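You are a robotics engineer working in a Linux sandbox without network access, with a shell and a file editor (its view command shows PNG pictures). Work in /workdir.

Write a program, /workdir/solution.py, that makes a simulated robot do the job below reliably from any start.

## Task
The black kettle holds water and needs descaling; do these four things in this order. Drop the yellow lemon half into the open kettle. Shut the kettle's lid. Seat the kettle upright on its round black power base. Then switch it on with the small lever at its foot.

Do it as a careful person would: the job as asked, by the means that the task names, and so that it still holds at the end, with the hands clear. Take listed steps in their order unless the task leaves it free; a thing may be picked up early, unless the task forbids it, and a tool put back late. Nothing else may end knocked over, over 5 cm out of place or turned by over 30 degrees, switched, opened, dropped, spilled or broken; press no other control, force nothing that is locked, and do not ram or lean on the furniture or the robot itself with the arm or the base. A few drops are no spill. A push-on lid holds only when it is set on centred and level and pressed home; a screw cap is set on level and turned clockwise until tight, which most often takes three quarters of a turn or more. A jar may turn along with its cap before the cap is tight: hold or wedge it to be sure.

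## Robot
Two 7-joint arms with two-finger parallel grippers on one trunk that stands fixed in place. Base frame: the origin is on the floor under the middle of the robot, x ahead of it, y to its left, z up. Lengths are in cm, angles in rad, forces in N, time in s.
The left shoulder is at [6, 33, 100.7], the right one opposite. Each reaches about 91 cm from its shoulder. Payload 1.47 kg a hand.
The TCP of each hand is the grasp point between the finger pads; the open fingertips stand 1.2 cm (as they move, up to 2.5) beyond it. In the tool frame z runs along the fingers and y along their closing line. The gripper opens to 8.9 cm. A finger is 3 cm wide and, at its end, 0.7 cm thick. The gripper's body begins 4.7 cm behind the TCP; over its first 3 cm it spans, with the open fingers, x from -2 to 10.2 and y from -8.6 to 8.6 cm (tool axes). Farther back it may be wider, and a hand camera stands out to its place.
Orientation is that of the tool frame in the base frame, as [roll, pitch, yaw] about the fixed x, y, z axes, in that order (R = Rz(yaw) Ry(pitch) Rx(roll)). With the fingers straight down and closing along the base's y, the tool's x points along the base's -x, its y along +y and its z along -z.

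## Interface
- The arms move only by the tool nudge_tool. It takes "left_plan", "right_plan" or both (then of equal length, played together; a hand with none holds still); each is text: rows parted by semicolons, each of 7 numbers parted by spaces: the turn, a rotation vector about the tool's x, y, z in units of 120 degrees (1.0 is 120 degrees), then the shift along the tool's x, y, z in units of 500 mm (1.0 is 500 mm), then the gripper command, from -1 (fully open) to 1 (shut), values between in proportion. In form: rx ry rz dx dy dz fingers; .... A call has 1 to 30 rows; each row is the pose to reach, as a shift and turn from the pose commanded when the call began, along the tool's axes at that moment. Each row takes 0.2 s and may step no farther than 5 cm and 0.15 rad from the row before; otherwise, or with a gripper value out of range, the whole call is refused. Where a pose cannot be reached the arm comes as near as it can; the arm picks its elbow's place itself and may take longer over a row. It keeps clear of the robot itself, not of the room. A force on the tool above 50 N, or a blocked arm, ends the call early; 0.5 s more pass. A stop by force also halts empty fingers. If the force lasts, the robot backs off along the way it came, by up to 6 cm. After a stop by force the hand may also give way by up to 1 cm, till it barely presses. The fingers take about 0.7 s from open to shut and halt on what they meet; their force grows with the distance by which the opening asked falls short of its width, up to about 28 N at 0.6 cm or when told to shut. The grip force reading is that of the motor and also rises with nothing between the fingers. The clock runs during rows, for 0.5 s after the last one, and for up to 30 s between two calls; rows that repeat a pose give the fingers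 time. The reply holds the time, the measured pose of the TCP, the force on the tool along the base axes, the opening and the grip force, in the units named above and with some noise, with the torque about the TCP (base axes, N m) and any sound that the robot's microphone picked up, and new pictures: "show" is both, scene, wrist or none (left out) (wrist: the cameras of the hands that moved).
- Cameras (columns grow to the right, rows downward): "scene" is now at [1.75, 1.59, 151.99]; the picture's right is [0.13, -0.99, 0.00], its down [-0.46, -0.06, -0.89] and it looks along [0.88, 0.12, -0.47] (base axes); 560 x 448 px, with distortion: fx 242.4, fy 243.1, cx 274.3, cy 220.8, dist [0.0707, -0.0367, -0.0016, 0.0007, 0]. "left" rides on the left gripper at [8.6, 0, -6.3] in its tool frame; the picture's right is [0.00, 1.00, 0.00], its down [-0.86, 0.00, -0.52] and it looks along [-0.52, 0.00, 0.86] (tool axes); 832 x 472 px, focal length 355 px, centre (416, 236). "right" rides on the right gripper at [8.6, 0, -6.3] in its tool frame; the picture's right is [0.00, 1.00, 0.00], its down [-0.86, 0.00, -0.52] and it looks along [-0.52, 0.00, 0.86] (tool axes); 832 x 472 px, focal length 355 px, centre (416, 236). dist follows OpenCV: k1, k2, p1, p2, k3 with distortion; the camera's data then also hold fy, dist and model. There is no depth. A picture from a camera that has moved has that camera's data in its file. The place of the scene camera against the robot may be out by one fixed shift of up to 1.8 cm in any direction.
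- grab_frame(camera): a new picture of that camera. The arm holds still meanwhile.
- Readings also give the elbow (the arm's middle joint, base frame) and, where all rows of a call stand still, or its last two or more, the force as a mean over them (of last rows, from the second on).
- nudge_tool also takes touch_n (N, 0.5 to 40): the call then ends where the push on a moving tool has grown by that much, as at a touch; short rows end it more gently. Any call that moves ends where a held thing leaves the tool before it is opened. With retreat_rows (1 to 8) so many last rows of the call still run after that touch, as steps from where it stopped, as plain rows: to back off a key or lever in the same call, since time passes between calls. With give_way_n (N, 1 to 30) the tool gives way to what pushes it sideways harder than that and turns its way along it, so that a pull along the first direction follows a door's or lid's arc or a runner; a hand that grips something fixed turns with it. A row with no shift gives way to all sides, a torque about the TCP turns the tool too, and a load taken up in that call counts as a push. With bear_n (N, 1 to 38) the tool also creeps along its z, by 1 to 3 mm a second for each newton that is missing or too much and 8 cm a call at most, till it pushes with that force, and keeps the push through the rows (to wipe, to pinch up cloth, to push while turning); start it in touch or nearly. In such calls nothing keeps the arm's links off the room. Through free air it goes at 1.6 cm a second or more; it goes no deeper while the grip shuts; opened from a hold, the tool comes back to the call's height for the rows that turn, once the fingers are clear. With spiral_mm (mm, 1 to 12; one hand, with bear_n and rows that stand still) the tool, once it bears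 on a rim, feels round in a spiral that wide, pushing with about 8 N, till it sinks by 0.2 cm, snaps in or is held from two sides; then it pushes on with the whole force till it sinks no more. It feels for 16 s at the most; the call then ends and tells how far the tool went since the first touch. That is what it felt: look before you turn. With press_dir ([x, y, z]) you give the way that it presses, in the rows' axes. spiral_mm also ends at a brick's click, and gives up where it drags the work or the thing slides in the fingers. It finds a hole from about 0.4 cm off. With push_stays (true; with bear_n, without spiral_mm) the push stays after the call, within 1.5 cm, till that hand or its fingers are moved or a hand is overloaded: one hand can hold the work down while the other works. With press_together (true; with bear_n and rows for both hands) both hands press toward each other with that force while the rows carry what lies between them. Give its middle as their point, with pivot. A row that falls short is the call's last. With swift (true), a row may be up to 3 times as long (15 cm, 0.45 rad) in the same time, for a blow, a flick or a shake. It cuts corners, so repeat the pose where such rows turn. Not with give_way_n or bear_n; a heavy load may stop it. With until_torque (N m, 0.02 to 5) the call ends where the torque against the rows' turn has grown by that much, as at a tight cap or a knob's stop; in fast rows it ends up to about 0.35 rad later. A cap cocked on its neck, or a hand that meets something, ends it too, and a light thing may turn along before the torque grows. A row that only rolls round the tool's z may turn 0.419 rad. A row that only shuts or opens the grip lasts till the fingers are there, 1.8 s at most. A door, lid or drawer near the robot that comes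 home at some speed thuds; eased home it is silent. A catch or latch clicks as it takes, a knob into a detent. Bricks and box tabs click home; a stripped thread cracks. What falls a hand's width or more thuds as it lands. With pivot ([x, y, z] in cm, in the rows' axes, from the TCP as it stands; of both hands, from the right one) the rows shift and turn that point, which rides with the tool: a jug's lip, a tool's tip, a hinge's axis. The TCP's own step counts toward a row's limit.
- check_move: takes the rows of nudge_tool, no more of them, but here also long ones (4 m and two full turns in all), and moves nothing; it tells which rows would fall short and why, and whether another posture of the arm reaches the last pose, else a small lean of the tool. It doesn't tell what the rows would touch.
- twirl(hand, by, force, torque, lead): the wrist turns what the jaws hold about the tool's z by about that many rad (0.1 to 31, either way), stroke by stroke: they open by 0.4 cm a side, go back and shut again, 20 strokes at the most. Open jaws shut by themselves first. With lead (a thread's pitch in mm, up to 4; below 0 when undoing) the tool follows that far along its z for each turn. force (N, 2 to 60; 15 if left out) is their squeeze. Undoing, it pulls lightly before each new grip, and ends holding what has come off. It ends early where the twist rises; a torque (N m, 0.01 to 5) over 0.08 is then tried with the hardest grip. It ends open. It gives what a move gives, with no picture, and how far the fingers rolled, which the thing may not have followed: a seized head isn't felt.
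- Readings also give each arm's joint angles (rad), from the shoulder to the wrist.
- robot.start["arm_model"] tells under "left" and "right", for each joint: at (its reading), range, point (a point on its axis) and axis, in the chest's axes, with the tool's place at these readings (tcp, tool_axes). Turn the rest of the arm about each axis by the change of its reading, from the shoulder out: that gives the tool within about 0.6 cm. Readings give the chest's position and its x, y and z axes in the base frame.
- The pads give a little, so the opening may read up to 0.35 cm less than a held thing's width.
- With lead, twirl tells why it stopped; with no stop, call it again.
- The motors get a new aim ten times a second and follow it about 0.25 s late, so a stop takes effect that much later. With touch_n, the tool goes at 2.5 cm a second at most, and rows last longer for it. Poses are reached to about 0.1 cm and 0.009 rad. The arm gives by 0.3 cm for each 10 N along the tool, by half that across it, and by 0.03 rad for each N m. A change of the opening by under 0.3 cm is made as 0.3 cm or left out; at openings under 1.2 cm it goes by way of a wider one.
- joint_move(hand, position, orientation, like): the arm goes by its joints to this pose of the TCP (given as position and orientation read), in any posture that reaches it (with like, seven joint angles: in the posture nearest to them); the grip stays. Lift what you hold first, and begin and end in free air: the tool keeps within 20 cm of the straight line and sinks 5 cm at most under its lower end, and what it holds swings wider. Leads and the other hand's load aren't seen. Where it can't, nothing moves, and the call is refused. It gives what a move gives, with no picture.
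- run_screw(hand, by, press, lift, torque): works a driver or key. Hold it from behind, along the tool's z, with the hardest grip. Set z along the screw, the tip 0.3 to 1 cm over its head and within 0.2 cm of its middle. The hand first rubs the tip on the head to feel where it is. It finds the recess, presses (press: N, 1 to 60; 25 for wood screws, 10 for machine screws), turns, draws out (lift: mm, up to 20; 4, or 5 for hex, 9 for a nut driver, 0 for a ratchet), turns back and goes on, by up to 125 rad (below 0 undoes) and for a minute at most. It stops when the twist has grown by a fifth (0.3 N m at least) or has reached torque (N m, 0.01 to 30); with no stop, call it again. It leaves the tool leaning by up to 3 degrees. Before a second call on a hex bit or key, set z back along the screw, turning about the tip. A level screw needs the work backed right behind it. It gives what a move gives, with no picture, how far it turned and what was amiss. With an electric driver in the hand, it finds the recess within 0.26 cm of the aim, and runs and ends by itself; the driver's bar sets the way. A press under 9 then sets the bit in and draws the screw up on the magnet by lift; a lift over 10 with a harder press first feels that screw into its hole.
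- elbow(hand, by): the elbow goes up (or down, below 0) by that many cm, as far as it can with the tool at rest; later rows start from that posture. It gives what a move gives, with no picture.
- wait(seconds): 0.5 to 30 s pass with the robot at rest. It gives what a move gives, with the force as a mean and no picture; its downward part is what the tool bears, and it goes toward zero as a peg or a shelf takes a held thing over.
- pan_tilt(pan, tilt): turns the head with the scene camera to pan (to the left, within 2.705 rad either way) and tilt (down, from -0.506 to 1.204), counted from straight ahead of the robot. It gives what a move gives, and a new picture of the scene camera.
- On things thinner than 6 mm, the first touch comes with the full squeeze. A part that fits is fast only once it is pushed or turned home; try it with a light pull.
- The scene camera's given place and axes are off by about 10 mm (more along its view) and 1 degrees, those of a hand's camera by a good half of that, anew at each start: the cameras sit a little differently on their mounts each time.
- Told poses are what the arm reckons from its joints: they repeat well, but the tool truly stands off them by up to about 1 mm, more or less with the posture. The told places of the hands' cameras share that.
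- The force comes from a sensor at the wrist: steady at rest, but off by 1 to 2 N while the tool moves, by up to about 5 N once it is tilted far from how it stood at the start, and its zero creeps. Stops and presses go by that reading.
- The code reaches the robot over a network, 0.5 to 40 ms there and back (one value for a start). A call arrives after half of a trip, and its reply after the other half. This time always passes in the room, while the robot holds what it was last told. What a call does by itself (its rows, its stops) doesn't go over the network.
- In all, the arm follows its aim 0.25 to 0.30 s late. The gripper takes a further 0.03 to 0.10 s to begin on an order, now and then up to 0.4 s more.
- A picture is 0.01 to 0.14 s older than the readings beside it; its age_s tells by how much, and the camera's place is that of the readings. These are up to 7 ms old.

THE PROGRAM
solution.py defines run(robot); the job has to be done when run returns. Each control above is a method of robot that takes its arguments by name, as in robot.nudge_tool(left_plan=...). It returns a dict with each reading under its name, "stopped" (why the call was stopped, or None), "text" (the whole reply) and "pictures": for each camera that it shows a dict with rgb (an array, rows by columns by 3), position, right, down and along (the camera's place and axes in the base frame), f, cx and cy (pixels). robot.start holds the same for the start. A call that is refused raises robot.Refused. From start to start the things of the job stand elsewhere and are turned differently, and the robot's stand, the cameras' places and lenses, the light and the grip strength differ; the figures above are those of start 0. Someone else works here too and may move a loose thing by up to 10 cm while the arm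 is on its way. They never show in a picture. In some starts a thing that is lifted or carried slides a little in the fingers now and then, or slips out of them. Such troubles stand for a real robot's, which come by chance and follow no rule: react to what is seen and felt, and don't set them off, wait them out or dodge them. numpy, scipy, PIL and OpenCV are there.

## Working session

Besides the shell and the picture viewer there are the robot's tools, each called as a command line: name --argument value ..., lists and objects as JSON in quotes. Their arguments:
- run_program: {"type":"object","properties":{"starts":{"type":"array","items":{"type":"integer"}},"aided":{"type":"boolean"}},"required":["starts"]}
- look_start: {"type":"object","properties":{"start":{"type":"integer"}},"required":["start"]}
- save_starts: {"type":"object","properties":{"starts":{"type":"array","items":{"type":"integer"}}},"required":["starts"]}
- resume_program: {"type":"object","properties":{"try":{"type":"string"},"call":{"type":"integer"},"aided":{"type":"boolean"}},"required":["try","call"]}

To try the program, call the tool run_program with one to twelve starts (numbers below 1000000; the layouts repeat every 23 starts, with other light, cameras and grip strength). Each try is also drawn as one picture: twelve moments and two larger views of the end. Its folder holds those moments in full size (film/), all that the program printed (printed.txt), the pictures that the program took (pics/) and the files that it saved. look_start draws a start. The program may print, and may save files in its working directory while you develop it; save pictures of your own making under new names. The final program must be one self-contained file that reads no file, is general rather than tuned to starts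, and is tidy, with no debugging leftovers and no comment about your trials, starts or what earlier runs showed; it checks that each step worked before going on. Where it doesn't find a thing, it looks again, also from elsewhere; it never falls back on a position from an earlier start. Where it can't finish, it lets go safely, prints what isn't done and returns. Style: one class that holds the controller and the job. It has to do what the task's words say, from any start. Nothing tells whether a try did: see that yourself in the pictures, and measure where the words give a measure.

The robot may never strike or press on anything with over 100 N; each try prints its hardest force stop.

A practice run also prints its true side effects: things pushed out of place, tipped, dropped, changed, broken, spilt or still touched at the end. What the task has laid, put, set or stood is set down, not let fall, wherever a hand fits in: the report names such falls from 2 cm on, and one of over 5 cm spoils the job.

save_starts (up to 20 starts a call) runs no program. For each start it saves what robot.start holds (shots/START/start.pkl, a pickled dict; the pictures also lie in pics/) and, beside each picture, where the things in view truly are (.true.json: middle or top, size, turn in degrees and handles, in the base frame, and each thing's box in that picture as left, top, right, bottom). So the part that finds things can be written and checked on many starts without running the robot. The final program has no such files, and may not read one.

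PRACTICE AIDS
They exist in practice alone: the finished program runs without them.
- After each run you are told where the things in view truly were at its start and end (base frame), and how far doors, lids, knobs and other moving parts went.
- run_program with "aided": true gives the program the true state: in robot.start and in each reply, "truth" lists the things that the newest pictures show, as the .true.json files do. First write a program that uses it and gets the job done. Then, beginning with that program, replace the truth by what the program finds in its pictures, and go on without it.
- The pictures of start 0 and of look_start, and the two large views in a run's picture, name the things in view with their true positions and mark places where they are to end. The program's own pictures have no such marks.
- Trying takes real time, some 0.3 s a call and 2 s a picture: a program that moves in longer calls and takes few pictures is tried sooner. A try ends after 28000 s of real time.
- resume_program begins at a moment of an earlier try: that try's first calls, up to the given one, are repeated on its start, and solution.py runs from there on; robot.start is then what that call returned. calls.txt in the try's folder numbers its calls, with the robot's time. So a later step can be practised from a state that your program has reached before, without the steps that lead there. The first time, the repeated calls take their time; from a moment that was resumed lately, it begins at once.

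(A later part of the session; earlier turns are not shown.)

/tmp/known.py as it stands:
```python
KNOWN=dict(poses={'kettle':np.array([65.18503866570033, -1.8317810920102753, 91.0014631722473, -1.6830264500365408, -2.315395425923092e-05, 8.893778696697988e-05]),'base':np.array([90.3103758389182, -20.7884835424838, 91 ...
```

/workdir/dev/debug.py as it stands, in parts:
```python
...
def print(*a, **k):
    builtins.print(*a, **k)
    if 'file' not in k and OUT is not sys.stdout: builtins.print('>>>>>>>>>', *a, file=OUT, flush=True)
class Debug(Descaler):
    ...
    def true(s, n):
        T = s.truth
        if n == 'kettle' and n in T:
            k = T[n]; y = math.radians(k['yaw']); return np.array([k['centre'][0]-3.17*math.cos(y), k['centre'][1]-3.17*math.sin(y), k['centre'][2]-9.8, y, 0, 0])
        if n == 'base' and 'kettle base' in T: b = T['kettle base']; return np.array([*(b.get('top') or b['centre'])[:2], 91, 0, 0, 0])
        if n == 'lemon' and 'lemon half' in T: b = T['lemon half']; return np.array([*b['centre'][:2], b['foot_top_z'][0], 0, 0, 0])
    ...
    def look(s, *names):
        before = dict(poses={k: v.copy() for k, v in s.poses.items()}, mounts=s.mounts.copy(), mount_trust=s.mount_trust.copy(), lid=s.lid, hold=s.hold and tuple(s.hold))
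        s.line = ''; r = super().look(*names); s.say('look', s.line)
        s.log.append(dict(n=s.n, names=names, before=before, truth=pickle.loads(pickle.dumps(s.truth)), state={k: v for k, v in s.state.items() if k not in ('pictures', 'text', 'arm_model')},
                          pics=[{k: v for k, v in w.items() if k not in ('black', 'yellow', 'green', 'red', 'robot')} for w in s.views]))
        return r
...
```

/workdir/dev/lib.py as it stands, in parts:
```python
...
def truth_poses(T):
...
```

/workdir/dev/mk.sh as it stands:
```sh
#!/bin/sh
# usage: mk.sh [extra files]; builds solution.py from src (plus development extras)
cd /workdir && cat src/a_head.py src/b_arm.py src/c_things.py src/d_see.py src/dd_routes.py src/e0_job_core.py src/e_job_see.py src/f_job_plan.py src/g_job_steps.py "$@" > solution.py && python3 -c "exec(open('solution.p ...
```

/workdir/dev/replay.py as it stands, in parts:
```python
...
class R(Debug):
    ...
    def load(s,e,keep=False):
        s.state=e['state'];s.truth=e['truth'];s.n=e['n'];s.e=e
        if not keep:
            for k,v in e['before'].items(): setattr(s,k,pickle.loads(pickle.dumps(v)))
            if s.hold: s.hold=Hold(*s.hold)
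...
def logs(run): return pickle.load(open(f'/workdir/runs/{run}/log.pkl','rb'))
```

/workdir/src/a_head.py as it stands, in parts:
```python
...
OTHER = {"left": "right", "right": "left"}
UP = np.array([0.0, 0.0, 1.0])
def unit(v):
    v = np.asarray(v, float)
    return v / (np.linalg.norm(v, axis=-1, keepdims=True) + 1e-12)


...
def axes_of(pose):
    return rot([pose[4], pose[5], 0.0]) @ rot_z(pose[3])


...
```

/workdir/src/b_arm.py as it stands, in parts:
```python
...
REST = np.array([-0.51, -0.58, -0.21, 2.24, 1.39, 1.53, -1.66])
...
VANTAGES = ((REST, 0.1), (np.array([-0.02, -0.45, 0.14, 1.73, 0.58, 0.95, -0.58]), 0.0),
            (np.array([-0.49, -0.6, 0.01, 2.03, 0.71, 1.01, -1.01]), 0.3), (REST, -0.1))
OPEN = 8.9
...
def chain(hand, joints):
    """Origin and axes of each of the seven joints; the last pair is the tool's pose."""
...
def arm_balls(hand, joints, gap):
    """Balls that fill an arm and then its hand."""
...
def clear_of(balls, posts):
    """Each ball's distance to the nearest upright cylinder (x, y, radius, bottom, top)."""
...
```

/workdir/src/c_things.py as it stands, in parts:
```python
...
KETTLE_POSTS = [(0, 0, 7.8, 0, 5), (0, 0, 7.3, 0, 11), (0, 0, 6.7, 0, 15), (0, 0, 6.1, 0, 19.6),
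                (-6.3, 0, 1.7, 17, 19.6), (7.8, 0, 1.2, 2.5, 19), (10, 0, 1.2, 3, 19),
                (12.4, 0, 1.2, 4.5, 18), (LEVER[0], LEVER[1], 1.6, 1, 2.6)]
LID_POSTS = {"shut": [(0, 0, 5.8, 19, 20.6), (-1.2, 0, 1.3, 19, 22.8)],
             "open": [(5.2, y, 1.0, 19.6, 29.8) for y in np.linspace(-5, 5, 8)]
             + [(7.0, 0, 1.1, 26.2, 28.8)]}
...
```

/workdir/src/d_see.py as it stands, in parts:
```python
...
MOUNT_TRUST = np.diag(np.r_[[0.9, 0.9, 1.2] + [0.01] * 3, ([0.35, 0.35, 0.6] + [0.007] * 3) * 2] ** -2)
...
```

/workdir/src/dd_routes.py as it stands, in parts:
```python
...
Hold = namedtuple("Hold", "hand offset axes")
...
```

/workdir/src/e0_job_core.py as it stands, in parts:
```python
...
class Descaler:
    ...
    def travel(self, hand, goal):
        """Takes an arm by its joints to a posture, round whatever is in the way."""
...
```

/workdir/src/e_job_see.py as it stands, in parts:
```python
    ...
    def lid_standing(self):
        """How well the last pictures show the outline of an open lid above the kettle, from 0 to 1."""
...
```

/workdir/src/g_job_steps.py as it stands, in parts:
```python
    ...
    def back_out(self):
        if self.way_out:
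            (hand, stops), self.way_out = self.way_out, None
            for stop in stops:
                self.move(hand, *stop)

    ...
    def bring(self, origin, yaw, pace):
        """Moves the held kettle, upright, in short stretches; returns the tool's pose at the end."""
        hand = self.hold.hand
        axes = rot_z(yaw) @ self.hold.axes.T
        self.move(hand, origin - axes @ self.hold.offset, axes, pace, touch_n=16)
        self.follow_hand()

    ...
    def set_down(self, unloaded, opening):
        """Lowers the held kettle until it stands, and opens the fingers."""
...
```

View /tmp/o.png

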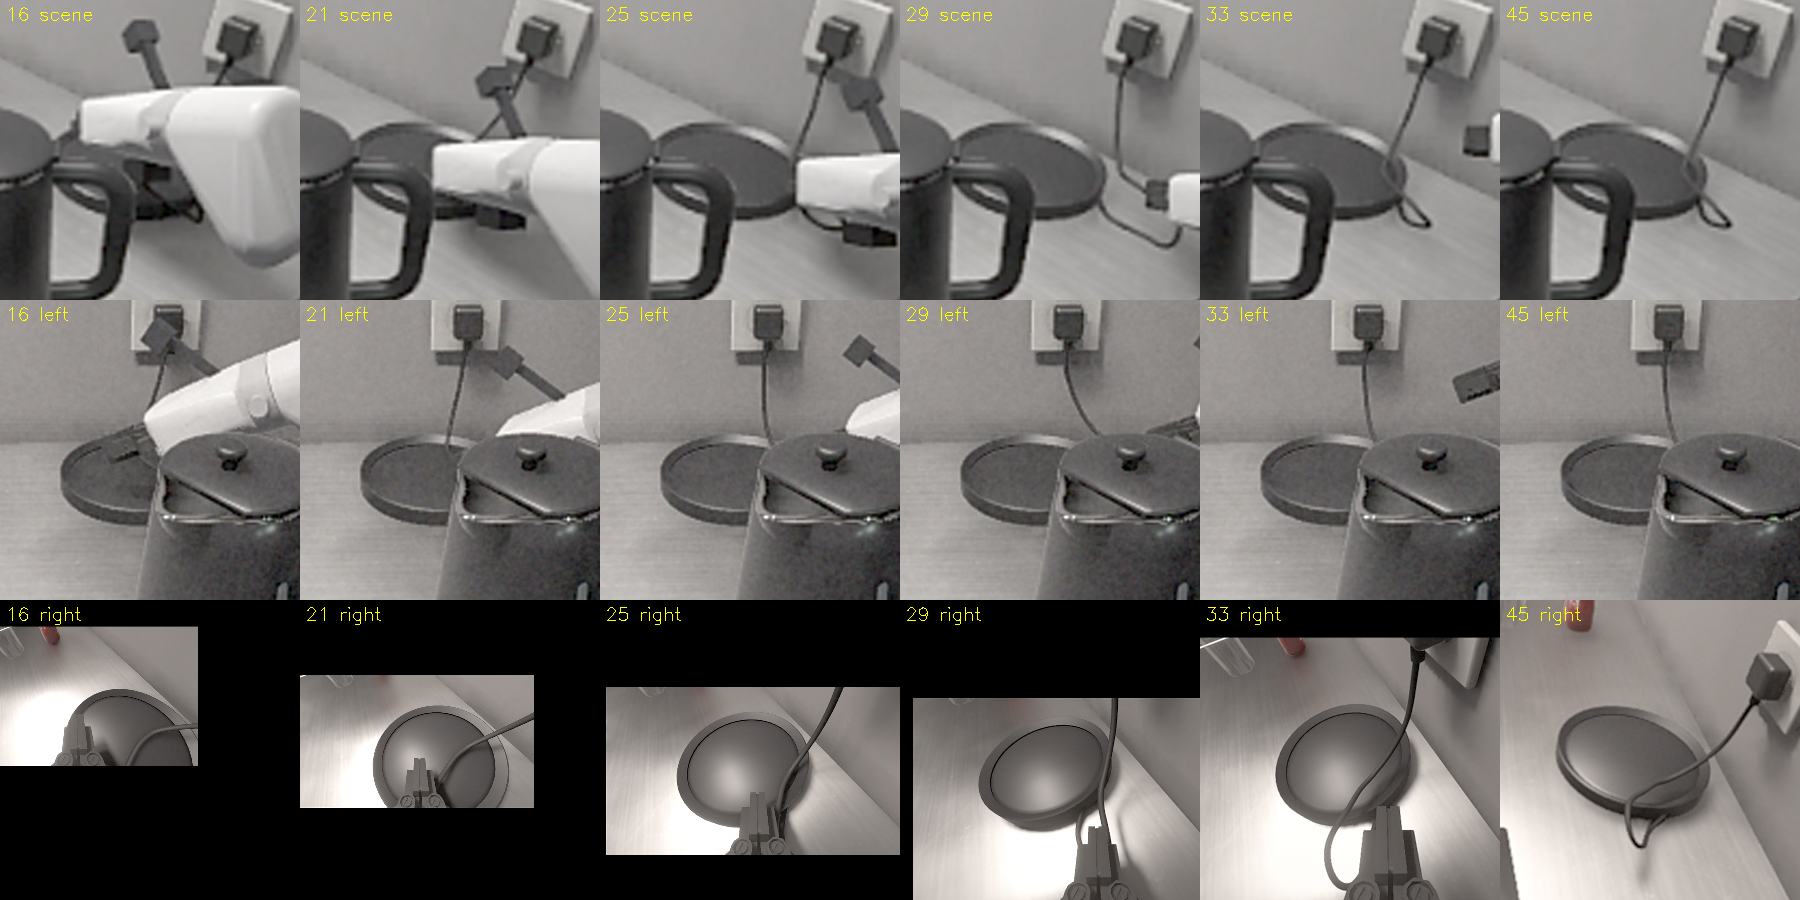

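```bash
cd /workdir && cat > dev/mkres.py <<'E'
# usage: mkres.py run n  -> prints code that restores the program's knowledge at look n of that run
exec(open('/workdir/dev/replay.py').read())
e=[x for x in logs(sys.argv[1]) if x['n']==int(sys.argv[2])][0]
r=R(); r.load(e); r.say=lambda *a:None; r.look(*e['names'])
print('KNOWN=dict(poses={%s},mounts=np.array(%r),mount_trust=np.array(%r),lid=%r)'%(','.join('%r:np.array(%r)'%(k,v.tolist()) for k,v in r.poses.items()),r.mounts.tolist(),r.mount_trust.tolist(),r.lid))
if r.hold: print('KNOWN["hold"]=Hold(%r,np.array(%r),np.array(%r));KNOWN["asked"]={%r:0.0,%r:OPEN}'%(r.hold.hand,r.hold.offset.tolist(),r.hold.axes.tolist(),r.hold.hand,OTHER[r.hold.hand]))
E
python3 dev/mkres.py 015_start10 153 > /tmp/known.py; cat > dev/x_plough.py <<'E'
class X(Debug):
    def tr(s,tag,h='right'):
        s.look();k=s.truth['kettle']
        print(tag,s.poses['kettle'],'F',s.state[h+'_ft_force'],'|',k['centre'],k['yaw'],'tilt',k['tilt'],'foot',k['foot_top_z'][0],s.truth['kettle base'])
    def run(s):
        s.__dict__.update(KNOWN); s.tr('start'); h='right'; B=s.poses['base'][:3].copy(); yaw=-2.0
        d=axes_of(s.poses['counter'])@unit([1,-.7,0])
        try:
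            s.bring(B-13*d+4*UP,yaw,1.5); s.tr('over')
            for k in (13,9,5,2,0):
                s.bring(B-k*d+2.55*UP,yaw,.7); s.tr('in %d'%k)
            s.set_down(2.3,7.4); s.tr('down'); s.back_out(); s.tr('out'); s.travel(h,REST); s.tr('rest')
        finally: pickle.dump(s.log, open('log.pkl', 'wb'))
def run(robot): X(robot).run()
E
dev/mk.sh dev/debug.py /tmp/known.py dev/x_plough.py
```

```text
1357 solution.py
```

resume_program --try "015_start10" --call 153 --aided true

```text
start 10: the program ran to its end; ended at 245 s after 49 calls; force stops 0; side effects: none; picture: runs/018_start10/film.png
truly, at the start (base frame, cm): lemon half middle [93.7, 21.4, 93.0], turned -3.0 degrees; kettle middle [64.5, 8.5, 100.8], turned -137.0 degrees; kettle lid middle [63.0, 7.0, 116.6], turned to 81.8 degrees (shut 0.0, open 82.0); kettle base top [90.2, -20.8, 92.7], turned 60.0 degrees; kettle switch middle [56.2, 13.9, 93.2], turned to 0.0 degrees (shut 0.0, open 14.0)
truly, at the end (base frame, cm): kettle middle [88.7, -23.1, 102.4], turned -116.0 degrees; kettle lid middle [89.9, -20.6, 112.5], turned to -0.0 degrees (shut 0.0, open 82.0); kettle switch middle [78.9, -21.1, 94.8], turned to 0.0 degrees (shut 0.0, open 14.0)
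truly, parts that move: kettle lid turns from 0 (shut) to 82 (open) degrees: 81.8 at the start, -0 to 81.8 on the way, -0 at the end; kettle switch turns from 0 (shut) to 14 (open) degrees: 0 at the start, 0 to 0 on the way, 0 at the end; top sink unit drawer slides from 0 (shut) to 475 (open) mm: 0 at the start, 0 to 0 on the way, 0 at the end; second sink unit drawer slides from 0 (shut) to 475 (open) mm: 0 at the start, 0 to 0 on the way, 0 at the end
90.2, -20.8, 92.1], 'tilt': 0, 'foot_top_z': [91.0, 93.3]}
 19   215 look  K82(0.1 0.2 z-0.0 y-0 t1.4/2) B65/64MISS
in 5 [ 89.21 -15.54  93.5   -2.     0.02   0.  ] F [-0.7, 2.7, -12.1] | [87.8, -18.6, 103.3] -114.0 tilt 2 foot 93.1 {'name': 'kettle base', 'top': [90.2, -20.8, 92.7], 'size': [17.9, 17.9, 2.3], 'yaw': 150.0, 'centre': [90.2, -20.8, 92.1], 'tilt': 0, 'foot_top_z': [91.0, 93.3]}
 23   219 look  K77(0.2 -0.2 z-0.1 y-0 t0.2/1) B81MISS
in 2 [ 89.27 -18.57  93.58  -1.94   0.    -0.  ] F [-0.8, 3.6, -11.4] | [87.9, -21.3, 103.5] -111.0 tilt 1 foot 93.5 {'name': 'kettle base', 'top': [90.2, -20.8, 92.7], 'size': [17.9, 17.9, 2.3], 'yaw': 150.0, 'centre': [90.2, -20.8, 92.1], 'tilt': 0, 'foot_top_z': [91.0, 93.3]}
 27   221 look  K75(0.2 -0.2 z-0.1 y-1 t0.3/1) B86MISS
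in 0 [ 89.94 -20.72  93.68  -1.99  -0.     0.01] F [-0.4, 4.0, -11.5] | [88.5, -23.4, 103.6] -113.0 tilt 1 foot 93.6 {'name': 'kettle base', 'top': [90.2, -20.8, 92.7], 'size': [17.9, 17.9, 2.3], 'yaw': 150.0, 'centre': [90.2, -20.8, 92.1], 'tilt': 0, 'foot_top_z': [91.0, 93.3]}
 28   225 STOP stopped in row 15 (right hand): the force on the tool changed by as much as was asked; the [0.3, -0.3, 0.0] [-2.2, 1.5, -3.3]
 29   226 STOP stopped in row 4 (right hand): the force on the tool changed by as much as was asked; the  [0.1, -0.3, 0.2] [-1.9, 1.4, -3.4]
 30   228 STOP stopped in row 4 (right hand): the force on the tool changed by as much as was asked; the  [0.3, -0.4, 0.0] [-1.1, 2.0, -3.3]
 34   230 look  K80(-0.1 0.2 z-0.1 y2 t1.4/0) B83(0.2 -0.1)
down [ 89.95 -20.07  92.53  -2.     0.02   0.01] F [-1.0, 1.7, 2.5] | [88.7, -23.1, 102.4] -116.0 tilt 0 foot 92.6 {'name': 'kettle base', 'top': [90.2, -20.8, 92.7], 'size': [17.9, 17.9, 2.3], 'yaw': 150.0, 'centre': [90.2, -20.8, 92.1], 'tilt': 0, 'foot_top_z': [91.0, 93.3]}
 39   234 look  K85(0.1 -0.1 z-0.1 y0 t0.3/0) B84(0.1 -0.1)
out [ 90.18 -20.34  92.55  -2.02  -0.    -0.  ] F [-0.8, 1.3, 2.2] | [88.7, -23.1, 102.4] -116.0 tilt 0 foot 92.6 {'name': 'kettle base', 'top': [90.2, -20.8, 92.7], 'size': [17.9, 17.9, 2.3], 'yaw': 150.0, 'centre': [90.2, -20.8, 92.1], 'tilt': 0, 'foot_top_z': [91.0, 93.3]}
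 49   244 look  K85(-0.1 0.0 z-0.1 y0 t0.4/0) B86(0.1 0.1)
rest [ 90.02 -20.25  92.53  -2.02  -0.     0.01] F [1.4, 1.6, 2.6] | [88.7, -23.1, 102.4] -116.0 tilt 0 foot 92.6 {'name': 'kettle base', 'top': [90.2, -20.8, 92.7], 'size': [17.9, 17.9, 2.3], 'yaw': 150.0, 'centre': [90.2, -20.8, 92.1], 'tilt': 0, 'foot_top_z': [91.0, 93.3]}
```

```bash
cd /workdir && grep -l "moved\|slipped" runs/*/printed.txt; cat > dev/q4.py <<'E'
exec(open('/workdir/dev/replay.py').read())
calls=pickle.load(open('runs/015_start1/calls.pkl','rb'))
st=pickle.load(open('shots/1/start.pkl','rb'))
T={t['name']:t for t in json.load(open('shots/1/pics/000_scene.true.json'))['things']}
K=truth_poses(T)['kettle'];print(K)
js=[np.array(st['left_joint angles'])]+[np.array(s['left_joint angles']) for n,c,k,s in calls[:4]]
for n,c,k,s in calls[:5]: print(n,c,np.array(k.get('like',[0])),np.array(s['left_joint angles']),s['left_position'])
for a,b in zip(js,js[1:]):
    w=a+np.linspace(0,1,8)[:,None]*(b-a);B=arm_balls('left',w,OPEN)
    own=np.concatenate([(B[...,:3]-K[:3])@axes_of(K),B[...,3:]],-1)
    r=clear_of(own,KETTLE_POSTS+LID_POSTS['open']);print(r.min(1),r.argmin(1),np.where(B[...,0]+B[...,3]>35,B[...,2]-B[...,3],200).min(1))
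for k in range(12):
    st=pickle.load(open(f'shots/{k}/start.pkl','rb'));print(k,np.array(st['left_position']),np.array(st['left_joint angles']),np.array(st['right_position']),np.array(st['right_joint angles']))
for p,_ in VANTAGES:
    B=arm_balls('right',p,OPEN);print(chain('right',p)[0][6],np.where(B[...,0]+B[...,3]>30,B[...,2]-B[...,3],200).min())
E
python3 dev/q4.py
```

```text
runs/004_start2/printed.txt
runs/008_start3/printed.txt
runs/009_start3/printed.txt
[50.59 17.35 91.   -2.03  0.    0.  ]
1 joint_move [ 0.67 -0.38 -0.19  1.7   0.2   1.93 -2.09] [ 0.67 -0.38 -0.2   1.7   0.2   1.93 -2.08] [30.91, 15.51, 121.11]
2 joint_move [ 0.29 -0.27 -0.18  1.94  0.53  1.7  -1.82] [ 0.3  -0.26 -0.18  1.93  0.52  1.7  -1.82] [38.64, 16.66, 112.69]
3 joint_move [-0.11 -0.42 -0.19  2.09  0.96  1.61 -1.74] [-0.09 -0.42 -0.21  2.09  0.95  1.61 -1.74] [42.82, 24.04, 120.38]
4 joint_move [-0.51 -0.58 -0.21  2.24  1.39  1.53 -1.66] [-0.48 -0.58 -0.23  2.23  1.38  1.52 -1.66] [43.6, 36.99, 129.91]
5 joint_move [ 0.44 -0.06  0.05  1.41  0.38  1.91 -2.21] [-0.48 -0.59 -0.23  2.24  1.38  1.51 -1.66] [43.6, 36.95, 129.89]
[17.87 16.57 15.26 13.93 12.59 11.27  9.93  8.24] [19 19 19 19 19 19 20 21] [200.   200.   200.   200.   139.31 131.29 127.07 121.2 ]
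[ 8.24  6.34  4.42  2.46  0.17 -1.64 -1.7  -1.5 ] [21 21 21 22 22 22 21 20] [121.2  118.62 117.33 116.03 114.73 113.42 112.1  110.76]
[-1.5  -0.75 -0.43  1.07  2.68  4.4   6.21  7.69] [20 18 18 18 18 18 18 13] [110.76 111.74 112.79 113.9  115.06 116.19 117.37 118.6 ]
[ 7.69  8.45  9.66 11.23 12.94 14.81 16.86 19.07] [13 13 13 13 14 14 14 14] [118.6  119.89 121.23 122.61 124.01 125.44 126.16 126.52]
0 [ 28.79  14.03 129.68] [ 0.89 -0.3  -0.13  1.33 -0.04  2.1  -2.4 ] [ 28.94 -13.74 131.79] [ 0.68 -0.22  0.01  1.18  0.    2.18 -2.45]
1 [ 25.4   19.6  129.69] [ 1.04 -0.49 -0.21  1.46 -0.12  2.16 -2.35] [ 31.58  -5.5  129.65] [ 0.78 -0.02  0.04  1.06  0.    2.11 -2.32]
2 [ 28.16  15.29 129.67] [ 0.79 -0.34 -0.07  1.36 -0.03  2.11 -2.44] [ 30.68  -9.27 129.67] [ 0.68 -0.15  0.07  1.19  0.01  2.1  -2.39]
3 [ 28.12  15.31 131.93] [ 0.76 -0.27 -0.05  1.22 -0.02  2.19 -2.45] [ 29.89 -11.53 129.67] [ 0.68 -0.22  0.04  1.26  0.01  2.1  -2.42]
4 [ 29.6   12.23 129.64] [ 0.68 -0.24  0.03  1.28  0.01  2.1  -2.43] [ 28.99 -13.7  129.7 ] [ 0.77 -0.28 -0.04  1.32 -0.01  2.1  -2.42]
5 [ 28.35  52.09 129.68] [-0.81 -0.3   0.07  1.34  0.02  2.11  2.41] [ 29.25 -13.13 129.69] [ 0.66 -0.27  0.03  1.31  0.01  2.1  -2.44]
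6 [ 27.72  16.16 132.42] [ 0.8  -0.27 -0.09  1.2  -0.03  2.22 -2.44] [ 30.04 -11.09 129.67] [ 0.76 -0.2  -0.02  1.25 -0.01  2.1  -2.4 ]
7 [ 30.39  49.43 129.65] [-0.84 -0.31  0.16  1.34  0.06  2.11  2.48] [ 28.28 -15.02 129.68] [ 0.88 -0.33 -0.12  1.36 -0.05  2.11 -2.4 ]
8 [ 30.4   10.04 129.75] [ 0.61 -0.17  0.12  1.22  0.02  2.1  -2.41] [ 30.28 -10.48 129.67] [ 0.69 -0.18  0.04  1.23  0.01  2.1  -2.4 ]
9 [ 31.59   5.3  129.66] [ 0.67 -0.02  0.15  1.05  0.    2.11 -2.32] [ 28.23 -15.11 132.14] [ 0.77 -0.25 -0.06  1.19 -0.02  2.2  -2.44]
10 [ 27.24  16.85 131.82] [ 0.97 -0.33 -0.19  1.26 -0.07  2.2  -2.4 ] [ 30.99  -8.38 129.61] [ 0.67 -0.12  0.09  1.17  0.01  2.1  -2.38]
11 [ 30.19  10.78 132.82] [ 0.71 -0.08  0.03  0.99  0.    2.23 -2.4 ] [ 29.18 -13.25 129.65] [ 0.75 -0.27 -0.03  1.31 -0.01  2.1  -2.43]
[ 43.59 -36.96 129.87] 126.44451297756385
[ 50.73 -17.23 139.19] 137.47050663441655
[ 48.19 -42.47 130.35] 128.18507314710837
[ 43.59 -36.96 129.87] 126.44451297756385
```

```bash
cd /workdir && cat > dev/q5.py <<'E'
exec(open('/workdir/dev/replay.py').read())
import os
runs=sys.argv[1:] or sorted(os.path.basename(os.path.dirname(f)) for f in glob.glob('/workdir/runs/01[35]_*/log.pkl'))
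for run in runs:
    e=logs(run)[0]; r=R(); r.load(e); print(run,end=' '); r.look(*e['names']); r.lid_standing()
    r.mount_trust=MOUNT_TRUST; r.look(*e['names']); r.lid_standing()
E
OMP_NUM_THREADS=1 python3 dev/q5.py
```

```text
013_start0  11    10 look  K87/53(0.1 -0.5 z0.0 y0 t0.0/0) B78/36(0.0 0.3) L82(-0.3 0.4) C56[ 47.55 -20.36  90.99   0.01]
 11    10 lid 0.64
 11    10 look  K89(-0.3 0.1 z0.0 y1 t0.0/0) B79(-0.1 0.3) L82(-0.3 0.1) C55/55[ 47.63 -20.36  90.99   0.01]
 11    10 lid 0.84
013_start2  10     9 look  K41/79(-0.1 0.1 z-0.0 y-0 t0.0/0) B82/31(-0.0 0.1) L76(0.1 0.2) C56[ 47.47 -20.27  91.     0.  ]
 10     9 lid 0.89
 10     9 look  K84(-0.0 0.3 z0.0 y-0 t0.0/0) B82(0.1 0.4) L74(0.1 0.4) C56/56[ 47.7  -20.17  90.99   0.01]
 10     9 lid 0.86
013_start3  10    10 look  K72/55(-0.1 0.4 z-0.0 y-1 t0.0/0) B83/40(0.5 0.5) L75(0.4 0.3) C56[ 48.14 -25.27  90.99   0.01]
 10    10 lid 0.77
 10    10 look  K84(-0.1 0.2 z-0.0 y0 t0.0/0) B83(0.1 0.3) L77(-0.1 0.3) C56/56[ 47.9  -25.25  90.99   0.01]
 10    10 lid 0.88
013_start7  15    16 look  K88/51(-0.1 0.5 z-0.0 y1 t0.0/0) B90/42(-0.0 0.3) L82(-0.2 0.3) C54[ 48.05 -25.16  90.99   0.01]
 15    16 lid 0.72
 15    16 look  K87(0.1 0.4 z-0.0 y0 t0.0/0) B90(0.1 0.3) L83(-0.1 0.3) C54/54[ 48.04 -25.14  90.99   0.01]
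 15    16 lid 0.86
015_start0  11    10 look  K86/53(0.2 -0.5 z0.0 y0 t0.0/0) B79/39(0.4 -0.0) L83(0.2 -0.0) C56[ 48.02 -20.73  91.     0.01]
 11    10 lid 0.84
 11    10 look  K89(0.0 -0.0 z0.0 y0 t0.0/0) B79(0.2 0.1) L83(0.1 0.0) C56/56[ 47.99 -20.63  90.99   0.01]
 11    10 lid 0.85
015_start1  11    10 look  K63/44(0.4 -0.4 z0.0 y0 t0.0/0) B83/24(0.5 -0.4) L72(0.8 0.2) C56[23.44  4.74 90.99 -0.79]
 11    10 lid 0.15
 11    10 look  K63/63(0.4 -0.5 z0.0 y-0 t0.0/0) B83(0.5 -0.4) L68(0.3 -0.1) C56/56[23.43  4.65 90.99 -0.78]
 11    10 lid 0.15
015_start10  11    11 look  K77/30(-0.8 -1.9 z0.0 y-1 t0.0/0) B80/38(-0.4 -0.9) L70(0.5 1.0) C53[36.54 -2.38 91.   -0.79]
 11    11 lid 0.25
 11    11 look  K88(0.2 0.3 z-0.0 y-0 t0.0/0) B82(0.4 0.0) L71(0.3 0.2) C54/40[37.21 -1.92 91.   -0.79]
 11    11 lid 0.80
015_start11  11    10 look  K69/42(0.1 0.3 z-0.0 y-4 t0.0/0) B85/21(0.4 0.3) L63(0.2 0.4) C50[ 52.9  -24.86  91.    -0.  ]
 11    10 lid 0.50
 11    10 look  K81(0.1 0.4 z-0.0 y0 t0.0/0) B75(0.3 0.4) L71(-0.2 0.3) C51/51[ 52.81 -24.82  91.     0.  ]
 11    10 lid 0.79
015_start25  11    12 look  K82/50(-0.0 -0.1 z-0.0 y0 t0.0/0) B83/33(-0.0 -0.2) L77(0.1 0.1) C56[ 47.63 -20.6   90.99   0.  ]
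 11    12 lid 0.88
 11    12 look  K85(-0.1 -0.1 z0.0 y-0 t0.0/0) B83(-0.1 -0.1) L77(0.1 0.0) C56/56[ 47.6  -20.62  91.     0.01]
 11    12 lid 0.90
015_start26  10    10 look  K79/55(0.1 -0.0 z-0.0 y-0 t0.0/0) B84/42(0.4 0.1) L77(0.2 0.2) C53[ 48.03 -25.35  90.99   0.01]
 10    10 lid 0.82
 10    10 look  K80(0.1 0.1 z-0.0 y0 t0.0/0) B84(0.4 0.2) L78(0.2 0.3) C55/54[ 47.94 -25.24  90.99   0.01]
 10    10 lid 0.83
015_start4  10    10 look  K87/48(0.2 0.1 z0.0 y-0 t0.0/0) B85/33(0.3 0.1) L74(0.1 0.2) C59[ 48.22 -25.2   90.99   0.01]
 10    10 lid 0.92
 10    10 look  K86(0.1 0.1 z0.0 y0 t0.0/0) B85(0.4 0.0) L74(0.1 0.2) C56/57[ 48.11 -25.19  90.99   0.  ]
 10    10 lid 0.92
015_start5  14    15 look  K80/41(0.1 0.1 z-0.0 y0 t0.0/0) B79/28(-0.4 0.6) L79(-1.1 0.4) C54[ 47.5  -25.15  91.     0.01]
 14    15 lid 0.55
 14    15 look  K83(-0.1 0.4 z-0.0 y1 t0.0/0) B79(-0.5 0.6) L79(-1.0 0.4) C55/55[ 47.38 -25.1   91.     0.01]
 14    15 lid 0.67
015_start6  10    10 look  K81/46(-0.1 0.5 z-0.0 y0 t0.0/0) B85/83(0.2 0.4) L75(0.1 0.5) C56[23.    5.22 91.   -0.78]
 10    10 lid 0.80
 10    10 look  K83(-0.3 0.2 z0.0 y-0 t0.0/0) B85(-0.2 0.0) L75(-0.2 0.3) C56/56[22.77  5.13 91.   -0.78]
 10    10 lid 0.77
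015_start7  15    16 look  K88/51(0.0 0.5 z-0.0 y0 t0.0/0) B90/43(0.1 0.3) L81(-0.1 0.3) C54[ 48.   -25.09  90.99   0.01]
 15    16 lid 0.87
 15    16 look  K88(0.0 0.4 z0.0 y0 t0.0/0) B90(0.0 0.3) L81(-0.1 0.3) C54/54[ 47.98 -25.14  90.99   0.01]
 15    16 lid 0.88
015_start8  10    10 look  K85/43(0.3 0.1 z0.0 y-0 t0.0/0) B81/36(0.3 0.2) L78(0.4 0.0) C54[ 48.36 -30.17  90.99   0.01]
 10    10 lid 0.89
 10    10 look  K86(0.0 0.2 z0.0 y-0 t0.0/0) B81(0.1 0.2) L77(0.2 0.3) C52/52[ 48.04 -30.06  90.99   0.01]
 10    10 lid 0.91
015_start9  11    10 look  K85/54(0.4 0.5 z-0.0 y-0 t0.0/0) B80/28(0.6 0.3) L77(0.5 0.6) C55[ 53.34 -29.82  90.99   0.  ]
 11    10 lid 0.83
 11    10 look  K87(-0.2 0.0 z0.0 y-0 t0.0/0) B80(0.1 -0.1) L78(-0.0 0.1) C56/56[ 52.92 -30.38  90.99   0.  ]
 11    10 lid 0.57
```

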